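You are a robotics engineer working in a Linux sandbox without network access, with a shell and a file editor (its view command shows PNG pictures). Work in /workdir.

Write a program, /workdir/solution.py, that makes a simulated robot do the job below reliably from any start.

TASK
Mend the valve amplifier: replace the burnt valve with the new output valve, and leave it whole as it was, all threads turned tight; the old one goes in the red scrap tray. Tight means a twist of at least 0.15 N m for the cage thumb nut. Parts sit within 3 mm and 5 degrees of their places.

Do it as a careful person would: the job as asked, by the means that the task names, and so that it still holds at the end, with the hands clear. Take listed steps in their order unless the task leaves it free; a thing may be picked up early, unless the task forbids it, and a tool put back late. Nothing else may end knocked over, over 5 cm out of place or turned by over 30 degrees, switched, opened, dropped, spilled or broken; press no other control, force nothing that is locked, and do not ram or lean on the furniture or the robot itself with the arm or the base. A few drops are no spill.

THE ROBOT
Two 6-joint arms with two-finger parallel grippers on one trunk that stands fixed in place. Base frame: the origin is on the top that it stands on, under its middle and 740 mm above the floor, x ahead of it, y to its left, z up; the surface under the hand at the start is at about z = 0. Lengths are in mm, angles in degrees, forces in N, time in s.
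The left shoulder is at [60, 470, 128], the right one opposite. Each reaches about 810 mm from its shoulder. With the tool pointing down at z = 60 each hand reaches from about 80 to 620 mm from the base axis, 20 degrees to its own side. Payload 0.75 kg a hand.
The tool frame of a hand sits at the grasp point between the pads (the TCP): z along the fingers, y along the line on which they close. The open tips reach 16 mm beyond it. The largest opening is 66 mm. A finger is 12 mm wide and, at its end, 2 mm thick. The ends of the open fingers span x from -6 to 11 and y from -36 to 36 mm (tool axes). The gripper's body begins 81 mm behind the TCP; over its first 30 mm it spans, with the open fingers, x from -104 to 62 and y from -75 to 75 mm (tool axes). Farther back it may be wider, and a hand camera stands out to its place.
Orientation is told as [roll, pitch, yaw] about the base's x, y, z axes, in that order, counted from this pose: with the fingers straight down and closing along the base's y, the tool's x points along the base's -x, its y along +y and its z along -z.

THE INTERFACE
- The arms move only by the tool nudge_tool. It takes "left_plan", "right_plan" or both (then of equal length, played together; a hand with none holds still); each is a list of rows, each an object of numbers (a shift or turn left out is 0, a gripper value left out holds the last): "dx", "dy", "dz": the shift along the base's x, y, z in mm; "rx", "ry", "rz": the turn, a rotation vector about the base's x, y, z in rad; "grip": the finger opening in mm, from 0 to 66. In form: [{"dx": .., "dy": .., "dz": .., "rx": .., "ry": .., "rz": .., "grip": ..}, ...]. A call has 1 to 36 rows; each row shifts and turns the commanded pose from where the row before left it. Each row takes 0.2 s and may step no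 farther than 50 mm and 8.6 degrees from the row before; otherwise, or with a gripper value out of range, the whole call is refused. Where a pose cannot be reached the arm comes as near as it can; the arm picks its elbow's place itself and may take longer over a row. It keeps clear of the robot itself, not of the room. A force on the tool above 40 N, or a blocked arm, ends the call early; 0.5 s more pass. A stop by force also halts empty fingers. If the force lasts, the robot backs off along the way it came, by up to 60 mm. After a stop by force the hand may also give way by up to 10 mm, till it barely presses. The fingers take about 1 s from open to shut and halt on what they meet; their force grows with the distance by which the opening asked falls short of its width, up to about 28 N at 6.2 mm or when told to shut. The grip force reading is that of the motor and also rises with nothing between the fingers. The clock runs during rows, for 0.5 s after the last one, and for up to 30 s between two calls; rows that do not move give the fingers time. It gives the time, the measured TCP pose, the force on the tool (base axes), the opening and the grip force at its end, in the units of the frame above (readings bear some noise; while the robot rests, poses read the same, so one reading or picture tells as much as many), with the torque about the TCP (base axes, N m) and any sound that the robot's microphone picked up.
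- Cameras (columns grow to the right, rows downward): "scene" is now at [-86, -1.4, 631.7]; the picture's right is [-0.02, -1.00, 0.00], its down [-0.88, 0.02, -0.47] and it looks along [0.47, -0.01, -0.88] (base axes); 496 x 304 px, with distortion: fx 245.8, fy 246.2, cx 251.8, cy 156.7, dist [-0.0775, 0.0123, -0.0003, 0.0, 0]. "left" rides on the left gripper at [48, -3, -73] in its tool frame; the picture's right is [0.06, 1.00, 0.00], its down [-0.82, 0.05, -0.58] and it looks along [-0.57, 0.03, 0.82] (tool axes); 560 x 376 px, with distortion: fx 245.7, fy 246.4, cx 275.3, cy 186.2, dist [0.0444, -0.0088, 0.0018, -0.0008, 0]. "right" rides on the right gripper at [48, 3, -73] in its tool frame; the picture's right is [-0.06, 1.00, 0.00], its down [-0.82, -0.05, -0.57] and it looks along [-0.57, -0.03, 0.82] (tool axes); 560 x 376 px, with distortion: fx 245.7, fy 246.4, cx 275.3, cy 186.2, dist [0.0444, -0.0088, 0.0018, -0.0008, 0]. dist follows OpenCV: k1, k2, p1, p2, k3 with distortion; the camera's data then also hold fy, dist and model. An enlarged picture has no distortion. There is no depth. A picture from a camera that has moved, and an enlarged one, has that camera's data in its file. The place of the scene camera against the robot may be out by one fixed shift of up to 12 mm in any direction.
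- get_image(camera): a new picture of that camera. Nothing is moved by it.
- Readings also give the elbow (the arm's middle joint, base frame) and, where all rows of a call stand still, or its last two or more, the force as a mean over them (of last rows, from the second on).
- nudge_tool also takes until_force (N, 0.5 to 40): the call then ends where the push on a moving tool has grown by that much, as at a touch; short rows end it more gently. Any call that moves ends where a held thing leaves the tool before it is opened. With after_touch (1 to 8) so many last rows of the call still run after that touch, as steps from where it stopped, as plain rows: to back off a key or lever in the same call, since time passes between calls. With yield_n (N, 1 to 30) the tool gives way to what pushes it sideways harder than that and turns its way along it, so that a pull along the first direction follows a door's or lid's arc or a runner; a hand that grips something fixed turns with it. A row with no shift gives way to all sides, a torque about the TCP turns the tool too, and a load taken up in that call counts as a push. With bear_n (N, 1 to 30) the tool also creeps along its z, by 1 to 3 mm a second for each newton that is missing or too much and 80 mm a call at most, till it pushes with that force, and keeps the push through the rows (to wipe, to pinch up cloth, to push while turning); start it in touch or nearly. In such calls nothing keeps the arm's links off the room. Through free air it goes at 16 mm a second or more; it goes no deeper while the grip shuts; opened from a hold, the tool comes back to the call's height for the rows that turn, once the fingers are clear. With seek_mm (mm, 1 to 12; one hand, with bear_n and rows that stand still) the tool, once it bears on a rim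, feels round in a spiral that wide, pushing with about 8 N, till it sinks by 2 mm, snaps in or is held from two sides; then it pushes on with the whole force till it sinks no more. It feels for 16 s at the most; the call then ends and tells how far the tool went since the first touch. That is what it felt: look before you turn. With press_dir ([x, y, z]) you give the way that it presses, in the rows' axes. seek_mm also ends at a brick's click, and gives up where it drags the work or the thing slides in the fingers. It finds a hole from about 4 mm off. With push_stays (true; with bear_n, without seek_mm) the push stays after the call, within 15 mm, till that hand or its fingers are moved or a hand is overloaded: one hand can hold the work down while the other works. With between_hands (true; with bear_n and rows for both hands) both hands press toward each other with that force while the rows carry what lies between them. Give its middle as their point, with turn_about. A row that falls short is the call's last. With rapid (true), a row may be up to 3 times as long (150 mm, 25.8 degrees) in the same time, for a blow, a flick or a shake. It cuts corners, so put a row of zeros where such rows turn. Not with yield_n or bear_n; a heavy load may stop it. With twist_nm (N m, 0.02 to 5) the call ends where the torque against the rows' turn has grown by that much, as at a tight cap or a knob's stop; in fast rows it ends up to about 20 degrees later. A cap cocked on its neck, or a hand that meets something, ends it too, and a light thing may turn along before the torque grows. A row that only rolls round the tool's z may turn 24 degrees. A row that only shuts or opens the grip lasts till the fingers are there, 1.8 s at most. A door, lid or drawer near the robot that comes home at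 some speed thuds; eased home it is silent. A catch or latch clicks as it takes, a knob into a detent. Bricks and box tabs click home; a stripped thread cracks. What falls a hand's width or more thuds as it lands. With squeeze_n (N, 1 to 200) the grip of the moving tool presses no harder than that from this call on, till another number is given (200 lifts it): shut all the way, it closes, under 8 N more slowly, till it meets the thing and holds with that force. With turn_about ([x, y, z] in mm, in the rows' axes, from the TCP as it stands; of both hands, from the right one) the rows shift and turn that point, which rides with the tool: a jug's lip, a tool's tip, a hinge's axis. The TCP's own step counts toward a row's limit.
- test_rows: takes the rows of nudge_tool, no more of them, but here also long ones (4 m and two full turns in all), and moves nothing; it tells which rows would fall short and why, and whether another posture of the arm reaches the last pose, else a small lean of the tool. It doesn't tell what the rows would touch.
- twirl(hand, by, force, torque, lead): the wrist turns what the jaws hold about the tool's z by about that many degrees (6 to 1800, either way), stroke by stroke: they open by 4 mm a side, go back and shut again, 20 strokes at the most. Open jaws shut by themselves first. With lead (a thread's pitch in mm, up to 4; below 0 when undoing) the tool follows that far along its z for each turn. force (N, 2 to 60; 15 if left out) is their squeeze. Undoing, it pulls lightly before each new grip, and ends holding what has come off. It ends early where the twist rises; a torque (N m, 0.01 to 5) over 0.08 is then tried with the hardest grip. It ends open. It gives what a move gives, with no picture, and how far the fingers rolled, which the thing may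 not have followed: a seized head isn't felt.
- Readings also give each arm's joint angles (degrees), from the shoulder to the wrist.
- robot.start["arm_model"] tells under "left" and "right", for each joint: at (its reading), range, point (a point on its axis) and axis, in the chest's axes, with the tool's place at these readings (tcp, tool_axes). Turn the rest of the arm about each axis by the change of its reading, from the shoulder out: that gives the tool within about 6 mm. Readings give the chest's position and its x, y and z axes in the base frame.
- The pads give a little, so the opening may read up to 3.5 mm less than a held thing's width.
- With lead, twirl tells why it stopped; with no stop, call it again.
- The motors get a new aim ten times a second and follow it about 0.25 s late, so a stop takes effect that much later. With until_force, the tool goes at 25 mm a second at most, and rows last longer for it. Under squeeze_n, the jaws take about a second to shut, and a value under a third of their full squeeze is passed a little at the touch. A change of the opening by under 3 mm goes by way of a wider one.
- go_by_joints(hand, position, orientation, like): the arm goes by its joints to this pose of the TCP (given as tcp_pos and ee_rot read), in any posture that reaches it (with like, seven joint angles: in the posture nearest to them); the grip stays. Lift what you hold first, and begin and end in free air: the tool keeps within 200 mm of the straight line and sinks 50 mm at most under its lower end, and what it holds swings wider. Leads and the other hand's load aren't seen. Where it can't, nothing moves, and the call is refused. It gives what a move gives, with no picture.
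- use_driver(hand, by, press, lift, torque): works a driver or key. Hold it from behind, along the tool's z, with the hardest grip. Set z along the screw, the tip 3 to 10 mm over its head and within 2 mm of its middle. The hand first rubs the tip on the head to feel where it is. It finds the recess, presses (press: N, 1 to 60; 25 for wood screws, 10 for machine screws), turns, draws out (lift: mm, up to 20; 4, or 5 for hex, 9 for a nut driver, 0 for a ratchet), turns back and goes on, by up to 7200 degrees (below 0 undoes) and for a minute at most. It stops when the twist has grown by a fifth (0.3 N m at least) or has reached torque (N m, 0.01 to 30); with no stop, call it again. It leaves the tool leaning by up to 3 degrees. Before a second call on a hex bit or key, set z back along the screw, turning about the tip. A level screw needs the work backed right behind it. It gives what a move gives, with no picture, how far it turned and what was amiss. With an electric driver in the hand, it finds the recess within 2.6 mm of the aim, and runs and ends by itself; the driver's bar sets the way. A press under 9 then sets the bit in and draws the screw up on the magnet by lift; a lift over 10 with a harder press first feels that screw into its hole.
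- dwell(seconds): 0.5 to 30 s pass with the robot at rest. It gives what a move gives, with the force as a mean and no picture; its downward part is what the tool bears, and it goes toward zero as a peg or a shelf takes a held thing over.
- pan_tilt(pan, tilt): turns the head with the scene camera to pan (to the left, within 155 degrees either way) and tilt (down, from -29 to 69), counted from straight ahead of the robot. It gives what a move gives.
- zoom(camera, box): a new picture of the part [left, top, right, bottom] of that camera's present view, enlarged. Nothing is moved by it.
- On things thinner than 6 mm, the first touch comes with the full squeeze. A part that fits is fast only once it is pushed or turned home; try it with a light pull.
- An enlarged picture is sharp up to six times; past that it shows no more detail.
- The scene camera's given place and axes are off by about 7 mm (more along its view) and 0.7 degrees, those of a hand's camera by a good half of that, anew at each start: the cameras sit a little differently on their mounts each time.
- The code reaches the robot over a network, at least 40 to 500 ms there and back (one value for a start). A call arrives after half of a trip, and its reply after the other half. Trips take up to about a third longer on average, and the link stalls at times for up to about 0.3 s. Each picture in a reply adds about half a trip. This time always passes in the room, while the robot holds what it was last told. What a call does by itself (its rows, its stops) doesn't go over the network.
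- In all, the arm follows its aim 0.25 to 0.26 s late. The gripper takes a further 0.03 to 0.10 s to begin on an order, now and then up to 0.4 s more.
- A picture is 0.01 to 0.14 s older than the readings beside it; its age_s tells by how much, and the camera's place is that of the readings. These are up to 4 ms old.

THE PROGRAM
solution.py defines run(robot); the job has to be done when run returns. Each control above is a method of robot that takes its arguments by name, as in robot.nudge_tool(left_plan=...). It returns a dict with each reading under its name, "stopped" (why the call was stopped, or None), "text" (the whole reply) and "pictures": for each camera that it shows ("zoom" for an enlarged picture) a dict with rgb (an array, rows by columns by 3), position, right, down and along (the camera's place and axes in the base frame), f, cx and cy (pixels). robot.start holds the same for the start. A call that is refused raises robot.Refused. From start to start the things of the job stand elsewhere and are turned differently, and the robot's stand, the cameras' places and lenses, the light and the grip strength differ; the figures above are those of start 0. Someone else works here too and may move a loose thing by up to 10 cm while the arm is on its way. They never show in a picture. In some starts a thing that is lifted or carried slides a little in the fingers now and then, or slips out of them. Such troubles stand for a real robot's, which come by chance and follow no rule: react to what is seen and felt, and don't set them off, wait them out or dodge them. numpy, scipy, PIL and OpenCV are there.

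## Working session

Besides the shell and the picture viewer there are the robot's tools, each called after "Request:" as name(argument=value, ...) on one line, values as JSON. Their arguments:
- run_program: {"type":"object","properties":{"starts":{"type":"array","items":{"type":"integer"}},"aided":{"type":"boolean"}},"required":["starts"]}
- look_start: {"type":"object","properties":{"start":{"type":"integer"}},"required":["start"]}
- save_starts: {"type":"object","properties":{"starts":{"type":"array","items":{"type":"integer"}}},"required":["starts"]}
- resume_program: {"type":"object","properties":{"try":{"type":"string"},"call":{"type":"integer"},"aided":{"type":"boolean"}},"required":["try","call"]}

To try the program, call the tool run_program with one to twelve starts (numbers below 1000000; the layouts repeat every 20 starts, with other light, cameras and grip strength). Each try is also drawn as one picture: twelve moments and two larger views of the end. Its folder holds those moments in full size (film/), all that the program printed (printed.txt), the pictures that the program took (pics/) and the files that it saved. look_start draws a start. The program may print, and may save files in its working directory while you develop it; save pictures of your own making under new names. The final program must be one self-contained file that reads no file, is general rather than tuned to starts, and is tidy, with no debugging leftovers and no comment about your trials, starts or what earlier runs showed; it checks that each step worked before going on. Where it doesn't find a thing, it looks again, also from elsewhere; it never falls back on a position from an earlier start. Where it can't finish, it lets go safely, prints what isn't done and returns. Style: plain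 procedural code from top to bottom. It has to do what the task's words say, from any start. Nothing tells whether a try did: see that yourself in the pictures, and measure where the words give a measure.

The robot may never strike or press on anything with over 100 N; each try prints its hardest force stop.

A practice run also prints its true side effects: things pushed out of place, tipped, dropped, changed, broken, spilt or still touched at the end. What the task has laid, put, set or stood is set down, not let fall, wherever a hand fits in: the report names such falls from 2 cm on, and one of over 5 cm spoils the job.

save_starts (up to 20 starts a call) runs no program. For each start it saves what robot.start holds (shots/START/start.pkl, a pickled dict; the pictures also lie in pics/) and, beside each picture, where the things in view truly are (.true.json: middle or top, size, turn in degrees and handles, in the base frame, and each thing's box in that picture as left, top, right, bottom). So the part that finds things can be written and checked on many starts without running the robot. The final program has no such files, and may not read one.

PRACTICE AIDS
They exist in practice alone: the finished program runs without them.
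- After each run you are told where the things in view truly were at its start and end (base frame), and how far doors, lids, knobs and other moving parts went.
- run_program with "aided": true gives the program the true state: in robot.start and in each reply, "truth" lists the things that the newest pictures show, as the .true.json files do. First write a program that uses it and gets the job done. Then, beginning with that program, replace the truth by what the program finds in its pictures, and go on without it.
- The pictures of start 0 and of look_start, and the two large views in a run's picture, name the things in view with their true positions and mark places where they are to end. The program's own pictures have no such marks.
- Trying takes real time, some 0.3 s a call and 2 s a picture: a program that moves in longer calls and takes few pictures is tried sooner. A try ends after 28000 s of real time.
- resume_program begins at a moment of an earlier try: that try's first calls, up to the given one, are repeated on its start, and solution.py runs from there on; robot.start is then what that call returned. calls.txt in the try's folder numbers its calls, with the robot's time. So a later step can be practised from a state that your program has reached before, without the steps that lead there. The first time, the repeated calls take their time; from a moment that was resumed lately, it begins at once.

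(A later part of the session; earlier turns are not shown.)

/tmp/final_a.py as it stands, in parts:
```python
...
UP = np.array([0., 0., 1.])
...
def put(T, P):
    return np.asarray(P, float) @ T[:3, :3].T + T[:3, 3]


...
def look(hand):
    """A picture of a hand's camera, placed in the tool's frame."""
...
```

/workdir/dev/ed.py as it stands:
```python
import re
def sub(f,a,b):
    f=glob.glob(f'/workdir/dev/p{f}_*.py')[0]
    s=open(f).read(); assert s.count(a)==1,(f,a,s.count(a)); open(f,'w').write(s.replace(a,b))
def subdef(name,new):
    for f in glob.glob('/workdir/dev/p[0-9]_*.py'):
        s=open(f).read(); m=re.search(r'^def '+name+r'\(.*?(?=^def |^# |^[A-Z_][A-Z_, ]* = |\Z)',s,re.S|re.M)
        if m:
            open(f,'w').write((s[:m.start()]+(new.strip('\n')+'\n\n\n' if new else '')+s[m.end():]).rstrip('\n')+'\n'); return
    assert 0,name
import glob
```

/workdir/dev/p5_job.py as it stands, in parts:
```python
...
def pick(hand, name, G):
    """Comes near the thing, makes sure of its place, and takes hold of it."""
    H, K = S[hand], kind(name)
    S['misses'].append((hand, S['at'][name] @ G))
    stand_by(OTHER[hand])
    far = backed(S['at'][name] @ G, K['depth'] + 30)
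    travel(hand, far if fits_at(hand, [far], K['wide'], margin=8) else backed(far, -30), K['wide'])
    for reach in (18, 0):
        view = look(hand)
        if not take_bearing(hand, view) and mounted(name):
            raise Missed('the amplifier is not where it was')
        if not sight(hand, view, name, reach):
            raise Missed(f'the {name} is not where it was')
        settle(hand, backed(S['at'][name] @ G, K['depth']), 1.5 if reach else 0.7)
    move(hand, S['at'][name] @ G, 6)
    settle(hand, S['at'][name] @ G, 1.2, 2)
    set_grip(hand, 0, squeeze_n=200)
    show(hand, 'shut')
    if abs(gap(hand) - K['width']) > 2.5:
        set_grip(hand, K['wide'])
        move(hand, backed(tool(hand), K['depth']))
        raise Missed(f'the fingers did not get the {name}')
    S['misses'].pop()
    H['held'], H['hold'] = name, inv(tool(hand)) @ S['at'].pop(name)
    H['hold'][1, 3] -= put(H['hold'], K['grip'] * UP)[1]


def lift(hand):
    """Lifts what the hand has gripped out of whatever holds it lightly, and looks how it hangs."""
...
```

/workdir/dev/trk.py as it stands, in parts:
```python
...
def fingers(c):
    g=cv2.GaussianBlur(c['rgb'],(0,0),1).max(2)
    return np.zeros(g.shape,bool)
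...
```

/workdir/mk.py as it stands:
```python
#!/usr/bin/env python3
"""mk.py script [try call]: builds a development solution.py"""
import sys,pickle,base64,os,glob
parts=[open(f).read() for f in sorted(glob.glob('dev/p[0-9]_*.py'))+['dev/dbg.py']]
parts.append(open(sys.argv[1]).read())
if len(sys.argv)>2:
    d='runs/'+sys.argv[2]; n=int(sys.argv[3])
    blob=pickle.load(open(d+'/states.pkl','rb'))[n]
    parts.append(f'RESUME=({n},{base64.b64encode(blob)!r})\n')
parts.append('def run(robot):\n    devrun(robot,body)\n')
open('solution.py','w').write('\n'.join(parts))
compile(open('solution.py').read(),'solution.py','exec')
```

Request:
run_program(starts=[700,702,704,705,707,709,710,712,713,715,718,719])

```text
start 700: the program ran to its end; ended at 869 s after 379 calls; force stops 0; side effects: none; picture: runs/055_start700/film.png
truly, at the start (base frame, mm): valve cage middle [252.0, 50.0, 104.0], turned -90.0 degrees; output valve middle [252.0, 104.0, 100.0], turned -90.0 degrees; output valve middle [135.0, -181.0, 43.0], turned 143.0 degrees; rectifier valve middle [252.0, -4.0, 100.0], turned -90.0 degrees; cage thumb nut middle [252.0, 172.0, 68.0], turned -90.0 degrees; cage thumb nut middle [252.0, -72.0, 68.0], turned -90.0 degrees; burnt valve middle [252.0, 50.0, 100.0], turned -90.0 degrees; red scrap tray top [345.0, -225.0, 4.0], turned -90.0 degrees; amplifier chassis middle [293.0, 50.0, 62.0], turned -90.0 degrees; scrap tray middle [345.0, -225.0, 17.0], turned -90.0 degrees; valve holder middle [235.0, -270.0, 10.0], turned 0.0 degrees; leaflet middle [595.0, 81.0, 133.0], turned -95.0 degrees
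truly, at the end (base frame, mm): valve cage middle [252.0, 51.0, 104.0], turned -90.0 degrees; output valve middle [252.0, 104.0, 100.0], turned -90.0 degrees; output valve middle [252.0, 50.0, 100.0], turned -89.0 degrees; rectifier valve middle [252.0, -4.0, 100.0], turned -90.0 degrees; cage thumb nut middle [252.0, 172.0, 67.0], turned -74.0 degrees; cage thumb nut middle [252.0, -72.0, 67.0], turned -51.0 degrees; burnt valve middle [345.0, -222.0, 19.0], turned 170.0 degrees; red scrap tray top [345.0, -225.0, 4.0], turned -90.0 degrees; valve holder middle [235.0, -270.0, 10.0], turned 0.0 degrees; scrap tray middle [345.0, -225.0, 17.0], turned -90.0 degrees; amplifier chassis middle [293.0, 50.0, 62.0], turned -90.0 degrees; leaflet middle [595.0, 81.0, 133.0], turned -95.0 degrees
The amplifier is mended.

start 702: the program ran to its end; ended at 910 s after 373 calls; force stops 0; side effects: none; picture: runs/055_start702/film.png
truly, at the start (base frame, mm): valve cage middle [202.0, 100.0, 104.0], turned -90.0 degrees; output valve middle [202.0, 154.0, 100.0], turned -90.0 degrees; output valve middle [42.0, 138.0, 43.0], turned 111.0 degrees; rectifier valve middle [202.0, 46.0, 100.0], turned -90.0 degrees; cage thumb nut middle [202.0, 222.0, 68.0], turned -90.0 degrees; cage thumb nut middle [202.0, -22.0, 68.0], turned -90.0 degrees; burnt valve middle [202.0, 100.0, 100.0], turned -90.0 degrees; red scrap tray top [295.0, -175.0, 4.0], turned -90.0 degrees; amplifier chassis middle [243.0, 100.0, 62.0], turned -90.0 degrees; valve holder middle [185.0, -220.0, 10.0], turned 0.0 degrees; leaflet middle [524.0, 91.0, 133.0], turned -86.0 degrees; scrap tray middle [295.0, -175.0, 17.0], turned -90.0 degrees
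truly, at the end (base frame, mm): valve cage middle [202.0, 100.0, 104.0], turned -90.0 degrees; output valve middle [202.0, 154.0, 100.0], turned -90.0 degrees; output valve middle [202.0, 100.0, 100.0], turned -89.0 degrees; rectifier valve middle [202.0, 46.0, 100.0], turned -90.0 degrees; cage thumb nut middle [202.0, 222.0, 67.0], turned -143.0 degrees; cage thumb nut middle [202.0, -22.0, 67.0], turned 74.0 degrees; burnt valve middle [293.0, -170.0, 19.0], turned 169.0 degrees; red scrap tray top [295.0, -175.0, 4.0], turned -90.0 degrees; valve holder middle [185.0, -220.0, 10.0], turned 0.0 degrees; scrap tray middle [295.0, -175.0, 17.0], turned -90.0 degrees; amplifier chassis middle [243.0, 100.0, 62.0], turned -90.0 degrees; leaflet middle [524.0, 91.0, 133.0], turned -86.0 degrees
undoing the thumb nuts: the right nut slipped out of the fingers
The amplifier is mended.

start 704: the program ran to its end; ended at 822 s after 343 calls; force stops 0; side effects: none; picture: runs/055_start704/film.png
truly, at the start (base frame, mm): valve cage middle [202.0, 100.0, 104.0], turned -90.0 degrees; output valve middle [202.0, 154.0, 100.0], turned -90.0 degrees; output valve middle [60.0, 93.0, 43.0], turned -83.0 degrees; rectifier valve middle [202.0, 46.0, 100.0], turned -90.0 degrees; cage thumb nut middle [202.0, 222.0, 68.0], turned -90.0 degrees; cage thumb nut middle [202.0, -22.0, 68.0], turned -90.0 degrees; burnt valve middle [202.0, 100.0, 100.0], turned -90.0 degrees; red scrap tray top [295.0, -175.0, 4.0], turned -90.0 degrees; amplifier chassis middle [243.0, 100.0, 62.0], turned -90.0 degrees; leaflet middle [520.0, 64.0, 133.0], turned -82.0 degrees; valve holder middle [185.0, -220.0, 10.0], turned 0.0 degrees; scrap tray middle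 [295.0, -175.0, 17.0], turned -90.0 degrees
truly, at the end (base frame, mm): valve cage middle [202.0, 100.0, 104.0], turned -90.0 degrees; output valve middle [202.0, 154.0, 100.0], turned -90.0 degrees; output valve middle [202.0, 100.0, 100.0], turned -90.0 degrees; rectifier valve middle [202.0, 46.0, 100.0], turned -90.0 degrees; cage thumb nut middle [202.0, 222.0, 67.0], turned 114.0 degrees; cage thumb nut middle [202.0, -22.0, 67.0], turned -44.0 degrees; burnt valve middle [295.0, -175.0, 19.0], turned -169.0 degrees; red scrap tray top [295.0, -175.0, 4.0], turned -90.0 degrees; valve holder middle [185.0, -220.0, 10.0], turned 0.0 degrees; scrap tray middle [295.0, -175.0, 17.0], turned -90.0 degrees; amplifier chassis middle [243.0, 100.0, 62.0], turned -90.0 degrees; leaflet middle [520.0, 64.0, 133.0], turned -82.0 degrees
The amplifier is mended.

start 705: the program ran to its end; ended at 789 s after 350 calls; force stops 0; side effects: none; picture: runs/055_start705/film.png
truly, at the start (base frame, mm): valve cage middle [252.0, 50.0, 104.0], turned -90.0 degrees; output valve middle [252.0, 104.0, 100.0], turned -90.0 degrees; output valve middle [92.0, -113.0, 43.0], turned 174.0 degrees; rectifier valve middle [252.0, -4.0, 100.0], turned -90.0 degrees; cage thumb nut middle [252.0, 172.0, 68.0], turned -90.0 degrees; cage thumb nut middle [252.0, -72.0, 68.0], turned -90.0 degrees; burnt valve middle [252.0, 50.0, 100.0], turned -90.0 degrees; red scrap tray top [345.0, -225.0, 4.0], turned -90.0 degrees; amplifier chassis middle [293.0, 50.0, 62.0], turned -90.0 degrees; scrap tray middle [345.0, -225.0, 17.0], turned -90.0 degrees; valve holder middle [235.0, -270.0, 10.0], turned 0.0 degrees; leaflet middle [588.0, 145.0, 133.0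], turned -85.0 degrees
truly, at the end (base frame, mm): valve cage middle [252.0, 50.0, 104.0], turned -90.0 degrees; output valve middle [252.0, 104.0, 100.0], turned -90.0 degrees; output valve middle [252.0, 50.0, 100.0], turned -90.0 degrees; rectifier valve middle [252.0, -4.0, 100.0], turned -90.0 degrees; cage thumb nut middle [252.0, 172.0, 67.0], turned -76.0 degrees; cage thumb nut middle [252.0, -72.0, 67.0], turned 157.0 degrees; burnt valve middle [339.0, -220.0, 20.0], turned 171.0 degrees; red scrap tray top [345.0, -225.0, 4.0], turned -90.0 degrees; valve holder middle [235.0, -270.0, 10.0], turned 0.0 degrees; scrap tray middle [345.0, -225.0, 17.0], turned -90.0 degrees; amplifier chassis middle [293.0, 50.0, 62.0], turned -90.0 degrees; leaflet middle [588.0, 145.0, 133.0], turned -85.0 degrees
The amplifier is mended.

start 707: the program ran to its end; ended at 788 s after 366 calls; force stops 0; side effects: none; picture: runs/055_start707/film.png
truly, at the start (base frame, mm): valve cage middle [152.0, 0.0, 104.0], turned -90.0 degrees; output valve middle [152.0, 54.0, 100.0], turned -90.0 degrees; output valve middle [41.0, -135.0, 43.0], turned 90.0 degrees; rectifier valve middle [152.0, -54.0, 100.0], turned -90.0 degrees; cage thumb nut middle [152.0, 122.0, 68.0], turned -90.0 degrees; cage thumb nut middle [152.0, -122.0, 68.0], turned -90.0 degrees; burnt valve middle [152.0, 0.0, 100.0], turned -90.0 degrees; red scrap tray top [245.0, -275.0, 4.0], turned -90.0 degrees; scrap tray middle [245.0, -275.0, 17.0], turned -90.0 degrees; amplifier chassis middle [193.0, 0.0, 62.0], turned -90.0 degrees; valve holder middle [135.0, -320.0, 10.0], turned 0.0 degrees; leaflet middle [454.0, 48.0, 133.0], turned -77.0 degrees
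truly, at the end (base frame, mm): valve cage middle [152.0, 0.0, 104.0], turned -90.0 degrees; output valve middle [152.0, 54.0, 100.0], turned -90.0 degrees; output valve middle [152.0, 0.0, 100.0], turned -90.0 degrees; rectifier valve middle [152.0, -54.0, 100.0], turned -90.0 degrees; cage thumb nut middle [152.0, 122.0, 67.0], turned -61.0 degrees; cage thumb nut middle [152.0, -122.0, 67.0], turned -8.0 degrees; burnt valve middle [246.0, -273.0, 19.0], turned -169.0 degrees; red scrap tray top [245.0, -275.0, 4.0], turned -90.0 degrees; scrap tray middle [245.0, -275.0, 17.0], turned -90.0 degrees; valve holder middle [135.0, -320.0, 10.0], turned 0.0 degrees; leaflet middle [454.0, 48.0, 133.0], turned -77.0 degrees; amplifier chassis middle [193.0, 0.0, 62.0], turned -90.0 degrees
The amplifier is mended.

start 709: the program ran to its end; ended at 883 s after 348 calls; force stops 0; side effects: none; picture: runs/055_start709/film.png
truly, at the start (base frame, mm): valve cage middle [152.0, 50.0, 104.0], turned -90.0 degrees; output valve middle [152.0, 104.0, 100.0], turned -90.0 degrees; output valve middle [41.0, 115.0, 43.0], turned 72.0 degrees; rectifier valve middle [152.0, -4.0, 100.0], turned -90.0 degrees; cage thumb nut middle [152.0, 172.0, 68.0], turned -90.0 degrees; cage thumb nut middle [152.0, -72.0, 68.0], turned -90.0 degrees; burnt valve middle [152.0, 50.0, 100.0], turned -90.0 degrees; red scrap tray top [245.0, -225.0, 4.0], turned -90.0 degrees; amplifier chassis middle [193.0, 50.0, 62.0], turned -90.0 degrees; leaflet middle [430.0, 23.0, 133.0], turned -86.0 degrees; scrap tray middle [245.0, -225.0, 17.0], turned -90.0 degrees; valve holder middle [135.0, -270.0, 10.0], turned 0.0 degrees
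truly, at the end (base frame, mm): valve cage middle [152.0, 49.0, 104.0], turned -90.0 degrees; output valve middle [152.0, 104.0, 100.0], turned -90.0 degrees; output valve middle [152.0, 50.0, 100.0], turned -90.0 degrees; rectifier valve middle [152.0, -4.0, 100.0], turned -90.0 degrees; cage thumb nut middle [152.0, 172.0, 67.0], turned -140.0 degrees; cage thumb nut middle [152.0, -72.0, 67.0], turned -9.0 degrees; burnt valve middle [244.0, -230.0, 19.0], turned 11.0 degrees; red scrap tray top [245.0, -225.0, 4.0], turned -90.0 degrees; scrap tray middle [245.0, -225.0, 17.0], turned -90.0 degrees; valve holder middle [135.0, -270.0, 10.0], turned 0.0 degrees; amplifier chassis middle [193.0, 50.0, 62.0], turned -90.0 degrees; leaflet middle [430.0, 23.0, 133.0], turned -86.0 degrees
The amplifier is mended.

start 710: the program ran to its end; ended at 805 s after 365 calls; force stops 0; side effects: none; picture: runs/055_start710/film.png
truly, at the start (base frame, mm): valve cage middle [252.0, 50.0, 104.0], turned -90.0 degrees; output valve middle [252.0, 104.0, 100.0], turned -90.0 degrees; output valve middle [109.0, 129.0, 43.0], turned 42.0 degrees; rectifier valve middle [252.0, -4.0, 100.0], turned -90.0 degrees; cage thumb nut middle [252.0, 172.0, 68.0], turned -90.0 degrees; cage thumb nut middle [252.0, -72.0, 68.0], turned -90.0 degrees; burnt valve middle [252.0, 50.0, 100.0], turned -90.0 degrees; red scrap tray top [345.0, -225.0, 4.0], turned -90.0 degrees; amplifier chassis middle [293.0, 50.0, 62.0], turned -90.0 degrees; scrap tray middle [345.0, -225.0, 17.0], turned -90.0 degrees; valve holder middle [235.0, -270.0, 10.0], turned 0.0 degrees; leaflet middle [540.0, 30.0, 133.0], turned -97.0 degrees
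truly, at the end (base frame, mm): valve cage middle [252.0, 49.0, 104.0], turned -90.0 degrees; output valve middle [252.0, 104.0, 100.0], turned -90.0 degrees; output valve middle [252.0, 50.0, 100.0], turned -90.0 degrees; rectifier valve middle [252.0, -4.0, 100.0], turned -90.0 degrees; cage thumb nut middle [252.0, 172.0, 67.0], turned -7.0 degrees; cage thumb nut middle [252.0, -72.0, 67.0], turned -15.0 degrees; burnt valve middle [345.0, -218.0, 20.0], turned 171.0 degrees; red scrap tray top [345.0, -225.0, 4.0], turned -90.0 degrees; valve holder middle [235.0, -270.0, 10.0], turned 0.0 degrees; scrap tray middle [345.0, -225.0, 17.0], turned -90.0 degrees; amplifier chassis middle [293.0, 50.0, 62.0], turned -90.0 degrees; leaflet middle [540.0, 30.0, 133.0], turned -97.0 degrees
The amplifier is mended.

start 712: the program ran to its end; ended at 1102 s after 451 calls; force stops 0; side effects: none; picture: runs/055_start712/film.png
truly, at the start (base frame, mm): valve cage middle [252.0, 50.0, 104.0], turned -90.0 degrees; output valve middle [252.0, 104.0, 100.0], turned -90.0 degrees; output valve middle [105.0, -190.0, 43.0], turned 177.0 degrees; rectifier valve middle [252.0, -4.0, 100.0], turned -90.0 degrees; cage thumb nut middle [252.0, 172.0, 68.0], turned -90.0 degrees; cage thumb nut middle [252.0, -72.0, 68.0], turned -90.0 degrees; burnt valve middle [252.0, 50.0, 100.0], turned -90.0 degrees; red scrap tray top [345.0, -225.0, 4.0], turned -90.0 degrees; amplifier chassis middle [293.0, 50.0, 62.0], turned -90.0 degrees; scrap tray middle [345.0, -225.0, 17.0], turned -90.0 degrees; valve holder middle [235.0, -270.0, 10.0], turned 0.0 degrees; leaflet middle [569.0, 173.0, 133.0], turned -76.0 degrees
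truly, at the end (base frame, mm): valve cage middle [252.0, 50.0, 104.0], turned -90.0 degrees; output valve middle [252.0, 104.0, 100.0], turned -90.0 degrees; output valve middle [252.0, 50.0, 100.0], turned -90.0 degrees; rectifier valve middle [252.0, -4.0, 100.0], turned -90.0 degrees; cage thumb nut middle [252.0, 172.0, 67.0], turned -84.0 degrees; cage thumb nut middle [252.0, -72.0, 67.0], turned 164.0 degrees; burnt valve middle [344.0, -219.0, 20.0], turned 171.0 degrees; red scrap tray top [345.0, -225.0, 4.0], turned -90.0 degrees; valve holder middle [235.0, -270.0, 10.0], turned 0.0 degrees; scrap tray middle [345.0, -225.0, 17.0], turned -90.0 degrees; amplifier chassis middle [293.0, 50.0, 62.0], turned -90.0 degrees; leaflet middle [569.0, 173.0, 133.0], turned -76.0 degrees
putting the thumb nuts on: the right nut has slid in the fingers
putting the thumb nuts on: the right nut has slid in the fingers
The amplifier is mended.

start 713: the program ran to its end; ended at 914 s after 358 calls; force stops 0; side effects: none; picture: runs/055_start713/film.png
truly, at the start (base frame, mm): valve cage middle [252.0, 100.0, 104.0], turned -90.0 degrees; output valve middle [252.0, 154.0, 100.0], turned -90.0 degrees; output valve middle [116.0, -114.0, 43.0], turned 74.0 degrees; rectifier valve middle [252.0, 46.0, 100.0], turned -90.0 degrees; cage thumb nut middle [252.0, 222.0, 68.0], turned -90.0 degrees; cage thumb nut middle [252.0, -22.0, 68.0], turned -90.0 degrees; burnt valve middle [252.0, 100.0, 100.0], turned -90.0 degrees; red scrap tray top [345.0, -175.0, 4.0], turned -90.0 degrees; amplifier chassis middle [293.0, 100.0, 62.0], turned -90.0 degrees; leaflet middle [557.0, 191.0, 133.0], turned -106.0 degrees; valve holder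 middle [235.0, -220.0, 10.0], turned 0.0 degrees; scrap tray middle [345.0, -175.0, 17.0], turned -90.0 degrees
truly, at the end (base frame, mm): valve cage middle [253.0, 100.0, 104.0], turned -90.0 degrees; output valve middle [252.0, 154.0, 100.0], turned -90.0 degrees; output valve middle [252.0, 100.0, 100.0], turned -90.0 degrees; rectifier valve middle [252.0, 46.0, 100.0], turned -90.0 degrees; cage thumb nut middle [252.0, 222.0, 67.0], turned -112.0 degrees; cage thumb nut middle [252.0, -22.0, 67.0], turned -46.0 degrees; burnt valve middle [336.0, -172.0, 19.0], turned 173.0 degrees; red scrap tray top [345.0, -175.0, 4.0], turned -90.0 degrees; valve holder middle [235.0, -220.0, 10.0], turned 0.0 degrees; scrap tray middle [345.0, -175.0, 17.0], turned -90.0 degrees; amplifier chassis middle [293.0, 100.0, 62.0], turned -90.0 degrees; leaflet middle [557.0, 191.0, 133.0], turned -106.0 degrees
The amplifier is mended.

start 715: the program ran to its end; ended at 1182 s after 592 calls; force stops 0; side effects: none; picture: runs/055_start715/film.png
truly, at the start (base frame, mm): valve cage middle [152.0, 100.0, 104.0], turned -90.0 degrees; output valve middle [152.0, 154.0, 100.0], turned -90.0 degrees; output valve middle [63.0, 90.0, 43.0], turned -73.0 degrees; rectifier valve middle [152.0, 46.0, 100.0], turned -90.0 degrees; cage thumb nut middle [152.0, 222.0, 68.0], turned -90.0 degrees; cage thumb nut middle [152.0, -22.0, 68.0], turned -90.0 degrees; burnt valve middle [152.0, 100.0, 100.0], turned -90.0 degrees; red scrap tray top [245.0, -175.0, 4.0], turned -90.0 degrees; leaflet middle [422.0, 226.0, 133.0], turned -97.0 degrees; amplifier chassis middle [193.0, 100.0, 62.0], turned -90.0 degrees; valve holder middle [135.0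, -220.0, 10.0], turned 0.0 degrees; scrap tray middle [245.0, -175.0, 17.0], turned -90.0 degrees
truly, at the end (base frame, mm): valve cage middle [151.0, 100.0, 104.0], turned -90.0 degrees; output valve middle [152.0, 154.0, 100.0], turned -90.0 degrees; output valve middle [152.0, 100.0, 100.0], turned -89.0 degrees; rectifier valve middle [152.0, 46.0, 100.0], turned -90.0 degrees; cage thumb nut middle [152.0, 222.0, 67.0], turned -158.0 degrees; cage thumb nut middle [152.0, -22.0, 67.0], turned 18.0 degrees; burnt valve middle [242.0, -178.0, 19.0], turned -10.0 degrees; red scrap tray top [245.0, -175.0, 4.0], turned -90.0 degrees; leaflet middle [422.0, 226.0, 133.0], turned -97.0 degrees; scrap tray middle [245.0, -175.0, 17.0], turned -90.0 degrees; valve holder middle [135.0, -220.0, 10.0], turned 0.0 degrees; amplifier chassis middle [193.0, 100.0, 62.0], turned -90.0 degrees
putting the cage back: the cage is not where it was
putting the thumb nuts on: the right nut has slid in the fingers
putting the thumb nuts on: the right nut has slid in the fingers
putting the thumb nuts on: the right nut has slid in the fingers
putting the thumb nuts on: the right nut has slid in the fingers
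The amplifier is mended.

start 718: the program ran to its end; ended at 936 s after 433 calls; force stops 0; side effects: none; picture: runs/055_start718/film.png
truly, at the start (base frame, mm): valve cage middle [252.0, 100.0, 104.0], turned -90.0 degrees; output valve middle [252.0, 154.0, 100.0], turned -90.0 degrees; output valve middle [106.0, -61.0, 15.0], turned -172.0 degrees; rectifier valve middle [252.0, 46.0, 100.0], turned -90.0 degrees; cage thumb nut middle [252.0, 222.0, 68.0], turned -90.0 degrees; cage thumb nut middle [252.0, -22.0, 68.0], turned -90.0 degrees; burnt valve middle [252.0, 100.0, 100.0], turned -90.0 degrees; red scrap tray top [345.0, -175.0, 4.0], turned -90.0 degrees; amplifier chassis middle [293.0, 100.0, 62.0], turned -90.0 degrees; leaflet middle [540.0, 152.0, 133.0], turned -81.0 degrees; valve holder middle [143.0, -224.0, 10.0], turned 10.0 degrees; scrap tray middle [345.0, -175.0, 17.0], turned -90.0 degrees
truly, at the end (base frame, mm): valve cage middle [253.0, 100.0, 104.0], turned -90.0 degrees; output valve middle [252.0, 154.0, 100.0], turned -90.0 degrees; output valve middle [252.0, 100.0, 100.0], turned -90.0 degrees; rectifier valve middle [252.0, 46.0, 100.0], turned -90.0 degrees; cage thumb nut middle [252.0, 222.0, 67.0], turned -111.0 degrees; cage thumb nut middle [252.0, -22.0, 67.0], turned 165.0 degrees; burnt valve middle [343.0, -170.0, 19.0], turned 169.0 degrees; red scrap tray top [345.0, -175.0, 4.0], turned -90.0 degrees; valve holder middle [143.0, -224.0, 10.0], turned 10.0 degrees; scrap tray middle [345.0, -175.0, 17.0], turned -90.0 degrees; amplifier chassis middle [293.0, 100.0, 62.0], turned -90.0 degrees; leaflet middle [540.0, 152.0, 133.0], turned -81.0 degrees
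fitting the new valve: the new valve is not where it was
The amplifier is mended.

start 719: the program ran to its end; ended at 842 s after 362 calls; force stops 0; side effects: none; picture: runs/055_start719/film.png
truly, at the start (base frame, mm): valve cage middle [152.0, 50.0, 104.0], turned -90.0 degrees; output valve middle [152.0, 104.0, 100.0], turned -90.0 degrees; output valve middle [28.0, -116.0, 43.0], turned 137.0 degrees; rectifier valve middle [152.0, -4.0, 100.0], turned -90.0 degrees; cage thumb nut middle [152.0, 172.0, 68.0], turned -90.0 degrees; cage thumb nut middle [152.0, -72.0, 68.0], turned -90.0 degrees; burnt valve middle [152.0, 50.0, 100.0], turned -90.0 degrees; red scrap tray top [245.0, -225.0, 4.0], turned -90.0 degrees; amplifier chassis middle [193.0, 50.0, 62.0], turned -90.0 degrees; scrap tray middle [245.0, -225.0, 17.0], turned -90.0 degrees; leaflet middle [486.0, 145.0, 133.0], turned -99.0 degrees; valve holder middle [135.0, -270.0, 10.0], turned 0.0 degrees
truly, at the end (base frame, mm): valve cage middle [152.0, 50.0, 104.0], turned -90.0 degrees; output valve middle [152.0, 104.0, 100.0], turned -90.0 degrees; output valve middle [152.0, 50.0, 100.0], turned -90.0 degrees; rectifier valve middle [152.0, -4.0, 100.0], turned -90.0 degrees; cage thumb nut middle [152.0, 172.0, 67.0], turned -113.0 degrees; cage thumb nut middle [152.0, -72.0, 67.0], turned -19.0 degrees; burnt valve middle [246.0, -226.0, 19.0], turned -169.0 degrees; red scrap tray top [245.0, -225.0, 4.0], turned -90.0 degrees; scrap tray middle [245.0, -225.0, 17.0], turned -90.0 degrees; valve holder middle [135.0, -270.0, 10.0], turned 0.0 degrees; leaflet middle [486.0, 145.0, 133.0], turned -99.0 degrees; amplifier chassis middle [193.0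, 50.0, 62.0], turned -90.0 degrees
undoing the thumb nuts: the left nut slipped out of the fingers
undoing the thumb nuts: stopped in row 1 (left hand): the held thing left the tool; the commanded pose is now the measured one
The amplifier is mended.
```

View /workdir/runs/055_start715/film.png

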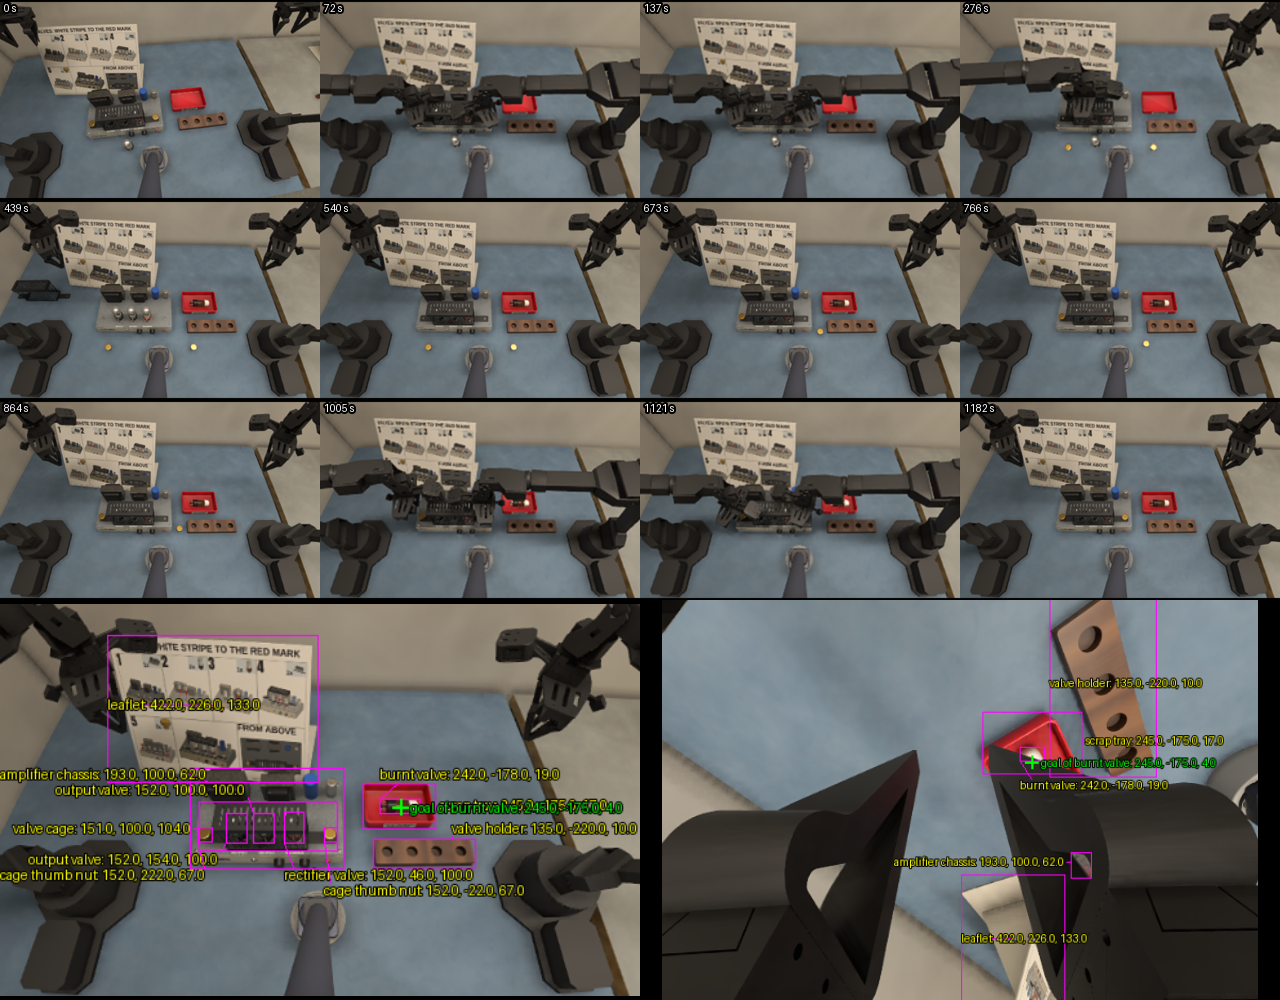

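```bash
cd /workdir && ls runs/055_start715 && ls runs/055_start715/pics | wc -l && ls runs/055_start715/pics | tail -5 && sed -n 330,345p runs/055_start715/calls.txt | cut -c1-220; cat /tmp/t4a.txt | head -30
```

```text
calls.txt
film
film.png
pics
printed.txt
solution.py
388
638_zoom.png
640_scene.json
640_scene.png
641_zoom.json
641_zoom.png
330 673.2 s get_image
331 673.6 s zoom
332 674.5 s zoom
333 675.7 s zoom
334 677.1 s get_image
335 677.4 s zoom
336 678.3 s zoom
337 679.5 s zoom
338 688.6 s nudge_tool
339 690.5 s nudge_tool
340 690.7 s get_image
341 692.7 s nudge_tool
342 692.8 s get_image
343 694.0 s nudge_tool
344 695.1 s nudge_tool
345 696.1 s nudge_tool
```

```bash
cd /workdir && grep -n "def check_hold" -A42 dev/p4_see.py; grep -n "'nut'" dev/p1_base.py | head; sed -n '/^KINDS/,/^$/p' dev/p1_base.py | head -40; cat runs/055_start715/pics/638_zoom.json | head -40; ls runs/055_start715/pics | grep right.png | tr '\n' ' '
```

```text
320:def check_hold(hand, view):
321-    """Measures how the held thing sits between the fingers. A nut that has slid down them looks shifted sideways."""
322-    H = S[hand]
323-    name, T = H['held'], H['hold']
324-    shape, pad, trust = kind(name)['shape'], np.array(kind(name)['pad'], float), kind(name)['trust']
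325-    doubt = doubt_for(name, T, (3, 0.5, 4 * trust), (1, 8 * trust, 1))
326-    found = best_fit(view, name, T, doubt, pad, [np.zeros(6)])
327-    if found['score'] < 0.7:
328-        steps = lattice(span(9, 1), 0, np.arange(-6, 17, 1.5) * trust, 0, span(24, 2) * DEG * trust, 0)
329-        starts = [x for _, x in best_steps(view, shape, T, steps, pad, (3, 3, 4, 1, .1, 1), 4)]
330-        other = best_fit(view, name, T, doubt, pad, starts)
331-        found = other if other['score'] > found['score'] + 0.15 * (1 - trust) else found
332-    dbg_fit('hold ' + name, [view], shape, found)
333-    if found['score'] > 0.35 + 0.1 * trust:
334-        H['hold'], ray = found['T'], (pad - view['T'][:3, 3]) * [1, 0, 1]
335-        if name.endswith('nut') and found['x'][0] > 2.2:
336-            H['hold'] = frame(-ray * found['x'][0] / ray[0]) @ found['T']
337-
338-
339-def find_stripe(view, T):
340-    """The pose T of a valve, turned about its axis so that it has its white stripe where the view shows it; or None."""
341-    a, eye = np.arange(360) * DEG, put(inv(T), view['T'][:3, 3])
342-    normal = np.c_[-np.cos(a), -np.sin(a), 0 * a]
343-    uv = project(view, put(T, 16.2 * normal[:, None] + np.linspace(19, 29, 6)[:, None] * UP))
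344-    facing = (normal @ eye - 16.2 > 0.25 * (np.hypot(eye[0], eye[1]) - 16.2)) & in_sight(view, uv).all(1)
345-    bright = np.median(sample(view['rgb'].astype(np.float32).mean(2), uv), 1) + 10
346-    inner, before, after = (np.mean([np.roll(bright, k) for k in ks], 0)
347-                            for ks in (range(-6, 7), range(10, 16), range(-15, -9)))
348-    merit = np.where(facing, inner / np.maximum(before, after), 0)
349-    best = merit.argmax()
350-    dbg('stripe', best, merit[best], inner[best], facing.sum())
351-    if merit[best] < 1.6:
352-        return None
353-    weight = np.maximum(np.roll(bright, 11 - best)[:23] - (before[best] + after[best] + inner[best]) / 3, 0)
354-    return T @ frame(R=turn(UP * (best + weight @ np.arange(-11, 12) / weight.sum()) * DEG))
287:    'nut': dict(shape=nut_shape, hull=hoops((7, 0), (12, 10), (12, 19)), boxes=[(-4, 4, -4, 4, 6, 12)], rounding=8,
311:    return name.endswith(('nut', 'valve'))
KINDS = {
    'nut': dict(shape=nut_shape, hull=hoops((7, 0), (12, 10), (12, 19)), boxes=[(-4, 4, -4, 4, 6, 12)], rounding=8,
                tilts=(0, 64, 90, 180), set_downs=(0, 12, 64, 90, 100, 180), grip=14.5, pad=(1.5, 0, 9), depth=20,
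                wide=36, width=22.4, weight=0.4, tips=[(0, 0, 0), (0, 0, 10)], trust=0.05),
    'valve': dict(shape=valve_shape, hull=hoops((4, 0), (16, 14), (16, 34), (15, 55), (15, 76), (8, 86)),
                  boxes=[(0, 0, 0, 0, 16, 72)], rounding=16,
                  tilts=(0, 92), set_downs=(0, 92), grip=66, pad=(1.5, 0, 8), depth=36, wide=42, width=27.6, weight=0.4,
                  tips=[(0, 0, 0), (0, 0, 20)], trust=1),
    'cage': dict(shape=cage_shape, hull=np.vstack([lattice((-27, 27), span(80, 32), (0, 48, 96)),
                                                   lattice(0, (-80, 80), (0, 48)),
                                                   lattice((-13, 13), (-136, -117, -98, 98, 117, 136), 0)]),
                 boxes=[(-27, 27, -80, 80, 0, 96), (-13, 13, -136, 136, 0, 2)], rounding=0,
                 tilts=(0,), set_downs=(0, 130), grip=88.5, pad=(0, 0, 5), depth=27, wide=66, width=53.4, weight=2,
                 tips=[(0, STUD_Y, 0), (0, -STUD_Y, 0)], trust=1),
    'tray': dict(shape=tray_shape, hull=corners((-50, 50, -75, 75, 0, 34)), rounding=0, tilts=(0,), trust=1,
                 boxes=[(-50, 50, -75, 75, 0, 4), (-50, -45, -75, 75, 0, 34), (45, 50, -75, 75, 0, 34),
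                        (-50, 50, -75, -70, 0, 34), (-50, 50, 70, 75, 0, 34)])}
KINDS['burnt valve'] = dict(KINDS['valve'], shape=burnt_shape)

{"position": [-86.2, 0.1, 631.5], "right": [0.0014, -1.0, 0.0], "down": [-0.8828, -0.0012, -0.4698], "along": [0.4698, 0.0007, -0.8828], "f": 1189.8, "cx": -39.4, "cy": 156.7, "age_s": 0.026}000_right.png 017_right.png 020_right.png 033_right.png 041_right.png 105_right.png 152_right.png 155_right.png 161_right.png 166_right.png 326_right.png 329_right.png 340_right.png 343_right.png 350_right.png 353_right.png 381_right.png 383_right.png 394_right.png 398_right.png 405_right.png 412_right.png 417_right.png 419_right.png 421_right.png 447_right.png 449_right.png 456_right.png 458_right.png 465_right.png 473_right.png 478_right.png 482_right.png 484_right.png 511_right.png 513_right.png 523_right.png 526_right.png 530_right.png 537_right.png 541_right.png 543_right.png 545_right.png 569_right.png 571_right.png 578_right.png 580_right.png 583_right.png 600_right.png 605_right.png 
```

```bash
cd /workdir && python3 - <<'E'
import cv2, numpy as np, glob
d='runs/055_start715/pics/'
ids=[326,329,340,343,350,353,381,383,394,398,405,412,417,419,421,447,449,456,458,465,473,478,482,484,511,513,523,526,530,537,541,543,545,569,571,578,580,583]
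ims=[]
for i in ids:
    im=cv2.imread(d+f'{i}_right.png')[110:270,190:370]
    im=cv2.resize(im,None,fx=1.1,fy=1.1,interpolation=cv2.INTER_CUBIC)
    cv2.putText(im,str(i),(3,14),0,0.5,(0,255,0),1)
    ims.append(im)
while len(ims)%8: ims.append(ims[0]*0)
cv2.imwrite('/tmp/m.png',np.vstack([np.hstack(ims[i:i+8]) for i in range(0,len(ims),8)]))
E
```

```text
(no output)
```

View /tmp/m.png

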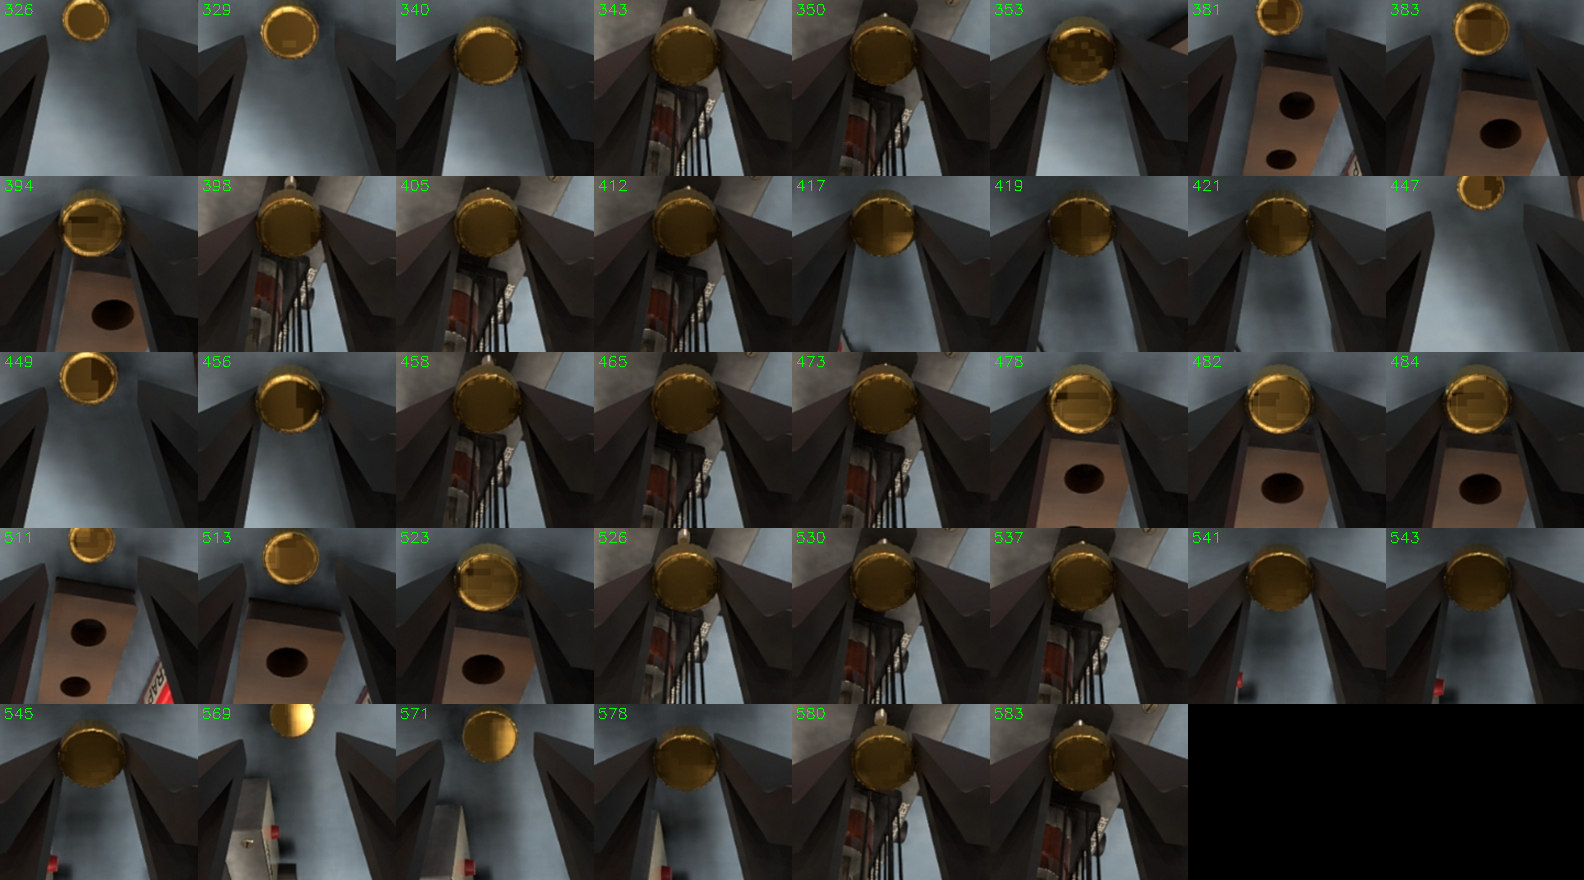

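```bash
cd /workdir && python3 - <<'E'
import glob; exec(open('/workdir/dev/ed.py').read())
sub(4, '''def check_hold(hand, view):
    """Measures how the held thing sits between the fingers. A nut that has slid down them looks shifted sideways."""''',
'''def check_hold(hand, view, hanging=True):
    """Measures how the held thing sits between the fingers. A hanging nut that looks shifted has slid down them."""''')
sub(4, "if name.endswith('nut') and found['x'][0] > 2.2:", "if hanging and name.endswith('nut') and found['x'][0] > 1.8:")
sub(5, """    H['hold'][1, 3] -= put(H['hold'], K['grip'] * UP)[1]
""", """    H['hold'][1, 3] -= put(H['hold'], K['grip'] * UP)[1]
    if name.endswith('nut'):
        check_hold(hand, look(hand), hanging=False)
""")
E
cat dev/dbg.py | head -80; cat dev/g1.py dev/g4.py; ./mk.py dev/g1.py
```

```text
# ---- development helpers
import pickle, os
np.set_printoptions(precision=2,suppress=True,linewidth=220)
POSES={}; LOG=[]; OUT=[]; NCALL=[0]
def dbg(*a):
    OUT.append(f'[{NCALL[0]}] '+' '.join(f'{x:.2f}' if isinstance(x,(float,np.floating)) else str(x) for x in a))
    open('dbg.txt','a').write(OUT[-1]+'\n')
def overlay(view,T,shape,s=1):
    o=cv2.resize(np.ascontiguousarray(view['rgb'][:,:,::-1]),None,fx=s,fy=s,interpolation=cv2.INTER_CUBIC)
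    hid=cv2.resize(view['hidden'].astype(np.uint8),None,fx=s,fy=s,interpolation=cv2.INTER_NEAREST)
    o[cv2.morphologyEx(hid,cv2.MORPH_GRADIENT,np.ones((2,2)))>0]=(255,0,255)
    if shape:
        E=shape(put(inv(T),view['T'][:3,3])); uv=project(view,put(T,E[:,:3]))
        for u in uv[in_sight(view,uv)]:
            x,y=((u+.5)*s).astype(int); o[max(y-1,0):y+1,max(x-1,0):x+1]=(0,255,0)
    return o
def dbg_fit(tag,views,shape,f):
    dbg(tag,'score',f['score'],'n',f['count'],'x',f['x'][:3],f['x'][3:]/DEG)
    for i,v in enumerate(views): cv2.imwrite(f"f{NCALL[0]:04d}_{'_'.join(tag.split(' at ')[0].split())}{i}.jpg",overlay(v,f['T'],shape))
def extra(r):
    return ' / '.join(l for l in r['text'].split('\n') if not l.startswith(('left_','right_','chest','head pan','time:','taken')) and 'joints allow' not in l and 'stops so far' not in l and 'f, cx and cy' not in l)
_call=call
def call(name,**a):
    keep_state(); r=_call(name,**a); NCALL[0]+=1
    LOG.append((name,a,r))
    if r['pictures']: POSES[NCALL[0]]={h:tool(h) for h in SIDE}
    e=extra(r)
    if e or r['stopped']: dbg('   >>',name,e,'| STOPPED',r['stopped'])
    return r
def pose_str(T):
    R=T[:3,:3]@FINGERS_DOWN if T[2,2]<0 else T[:3,:3]
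    y=yaw_of(T); tilt=Rot.from_matrix(R@turn(-UP*y*DEG)).as_rotvec()/DEG
    return f'{T[:3,3]} tilt {tilt[:2]} yaw {y:.1f}'
def show(h,tag=''):
    r=S['now']; dbg(tag,h,'t',r['time'],pose_str(tool(h)),'F',r[h+'_force'],'T',r[h+'_ft_torque'],'gap',gap(h),'gf',r[h+'_grip_force'],'q6',r[h+'_joint angles'][6])
def truth(name):
    for n,a,r in LOG[::-1]+[(0,0,S['robot'].start)]:
        t=[x for x in r.get('truth',[]) if x['name']==name and 'centre' in x]
        if t: return t
STATES={}
def keep_state():
    import zlib
    d={k:(v if k!='now' else {a:b for a,b in v.items() if a not in('pictures','truth')}) for k,v in S.items() if k!='robot'}
    if d['clutter'] is not None: d['clutter']=np.clip(d['clutter'],0,255).astype(np.uint8)
    STATES[NCALL[0]]=zlib.compress(pickle.dumps(d),1)
def restore(robot,n,blob):
    import base64
    import zlib; blob=base64.b64decode(blob)
    S.clear(); S.update(pickle.loads(zlib.decompress(blob) if blob[0]==0x78 else blob)); fix_clutter(); S['robot']=robot; NCALL[0]=n
    S.setdefault('valves_out',0); S.setdefault('misses',[])
    for h in SIDE: S[h].setdefault('nut_height',0.); S[h].setdefault('adrift',False); S[h].setdefault('free_twists',[])
def dump():
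    keep_state(); pickle.dump(STATES,open('states.pkl','wb'))
    pickle.dump(LOG,open('log.pkl','wb')); pickle.dump(POSES,open('poses.pkl','wb'))
def tr(name): 
    t=truth(name) or []
    c=truth('amplifier chassis') or [x for x in S['robot'].start.get('truth',[]) if x['name']=='amplifier chassis']
    c=np.array(c[0]['centre'])*[1,1,0]-[41,0,0] if c else 0
    return [((np.array(x['centre'])-c).tolist(),x['yaw'],x['tilt']) for x in t]
def dbg_map(m): cv2.imwrite(f'map{NCALL[0]:04d}.jpg',np.clip(m[::-1,::-1]*3+60*(m[::-1,::-1]>0),0,255).astype(np.uint8))
RESUME=None
def devrun(robot,body):
    if RESUME: restore(robot,*RESUME)
    else: begin(robot)
    try: body()
    except Missed as e: dbg('MISSED',e); print('MISSED',e)
    finally: dump()

def fix_clutter():
    c=S['clutter']
    if c is None: return
    c=np.array(c)*1.
    if c.ndim==2:
        c=np.vstack([c,np.zeros((15,c.shape[1]))]); t=np.maximum(np.maximum(190-TABLE[...,0],np.abs(TABLE[...,1])-280),0); c=np.array([c,t])
    S['clutter']=c
def body():
    do_steps(STEPS)
# practice only: lets go of the cage once at random on its way, to try the recovery
_follow=follow
RNG=np.random.default_rng(); ARMED=[0]
def follow(hand,Q,opening=None,push=None):
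    if S[hand]['held']=='cage' and ARMED[0] and len(Q)>7 and push is None:
        P=(true_chain(hand,Q)[2]@S[hand]['hold'])[:,:3,3]
        ks=[k for k in range(1,len(Q)) if abs(P[k,1])>ARMED[0]]
        if ks:
            ARMED[0]=0; k=ks[0]
            _follow(hand,Q[:k+1],opening,push)
            dbg('DROP',pose_str(tool(hand)@S[hand]['hold']))
            call('nudge_tool',**{hand+'_plan':[dict(grip=66)]})
            set_grip(hand,0)
            raise Missed('dropped, and held again')
    return _follow(hand,Q,opening,push)
_survey=survey
def survey(*a):
    _survey(*a)
    if 'cage' in a:
        T=S['at']['cage']; dbg('CAGE',put(T,middle_of('cage')),round(yaw_of(T)-90),round(tilt_of(T)),tr('valve cage'))
def off():
    take_cage_off()
    if tilt_of(S['at']['cage'])>5 or S['at']['cage'][2,3]>8: park(take_cage(lambda h,G: lean_of(G)<40))
    survey('cage')
def body():
    do_steps(STEPS[:2])
    ARMED[0]=RNG.uniform(10,260)
    ok=attempt('off',off) or any(attempt('off',regroup,off) for _ in range(2))
    scene_view(); print('OK' if ok else 'FAILED',tr('valve cage'),S['now']['time'])
```

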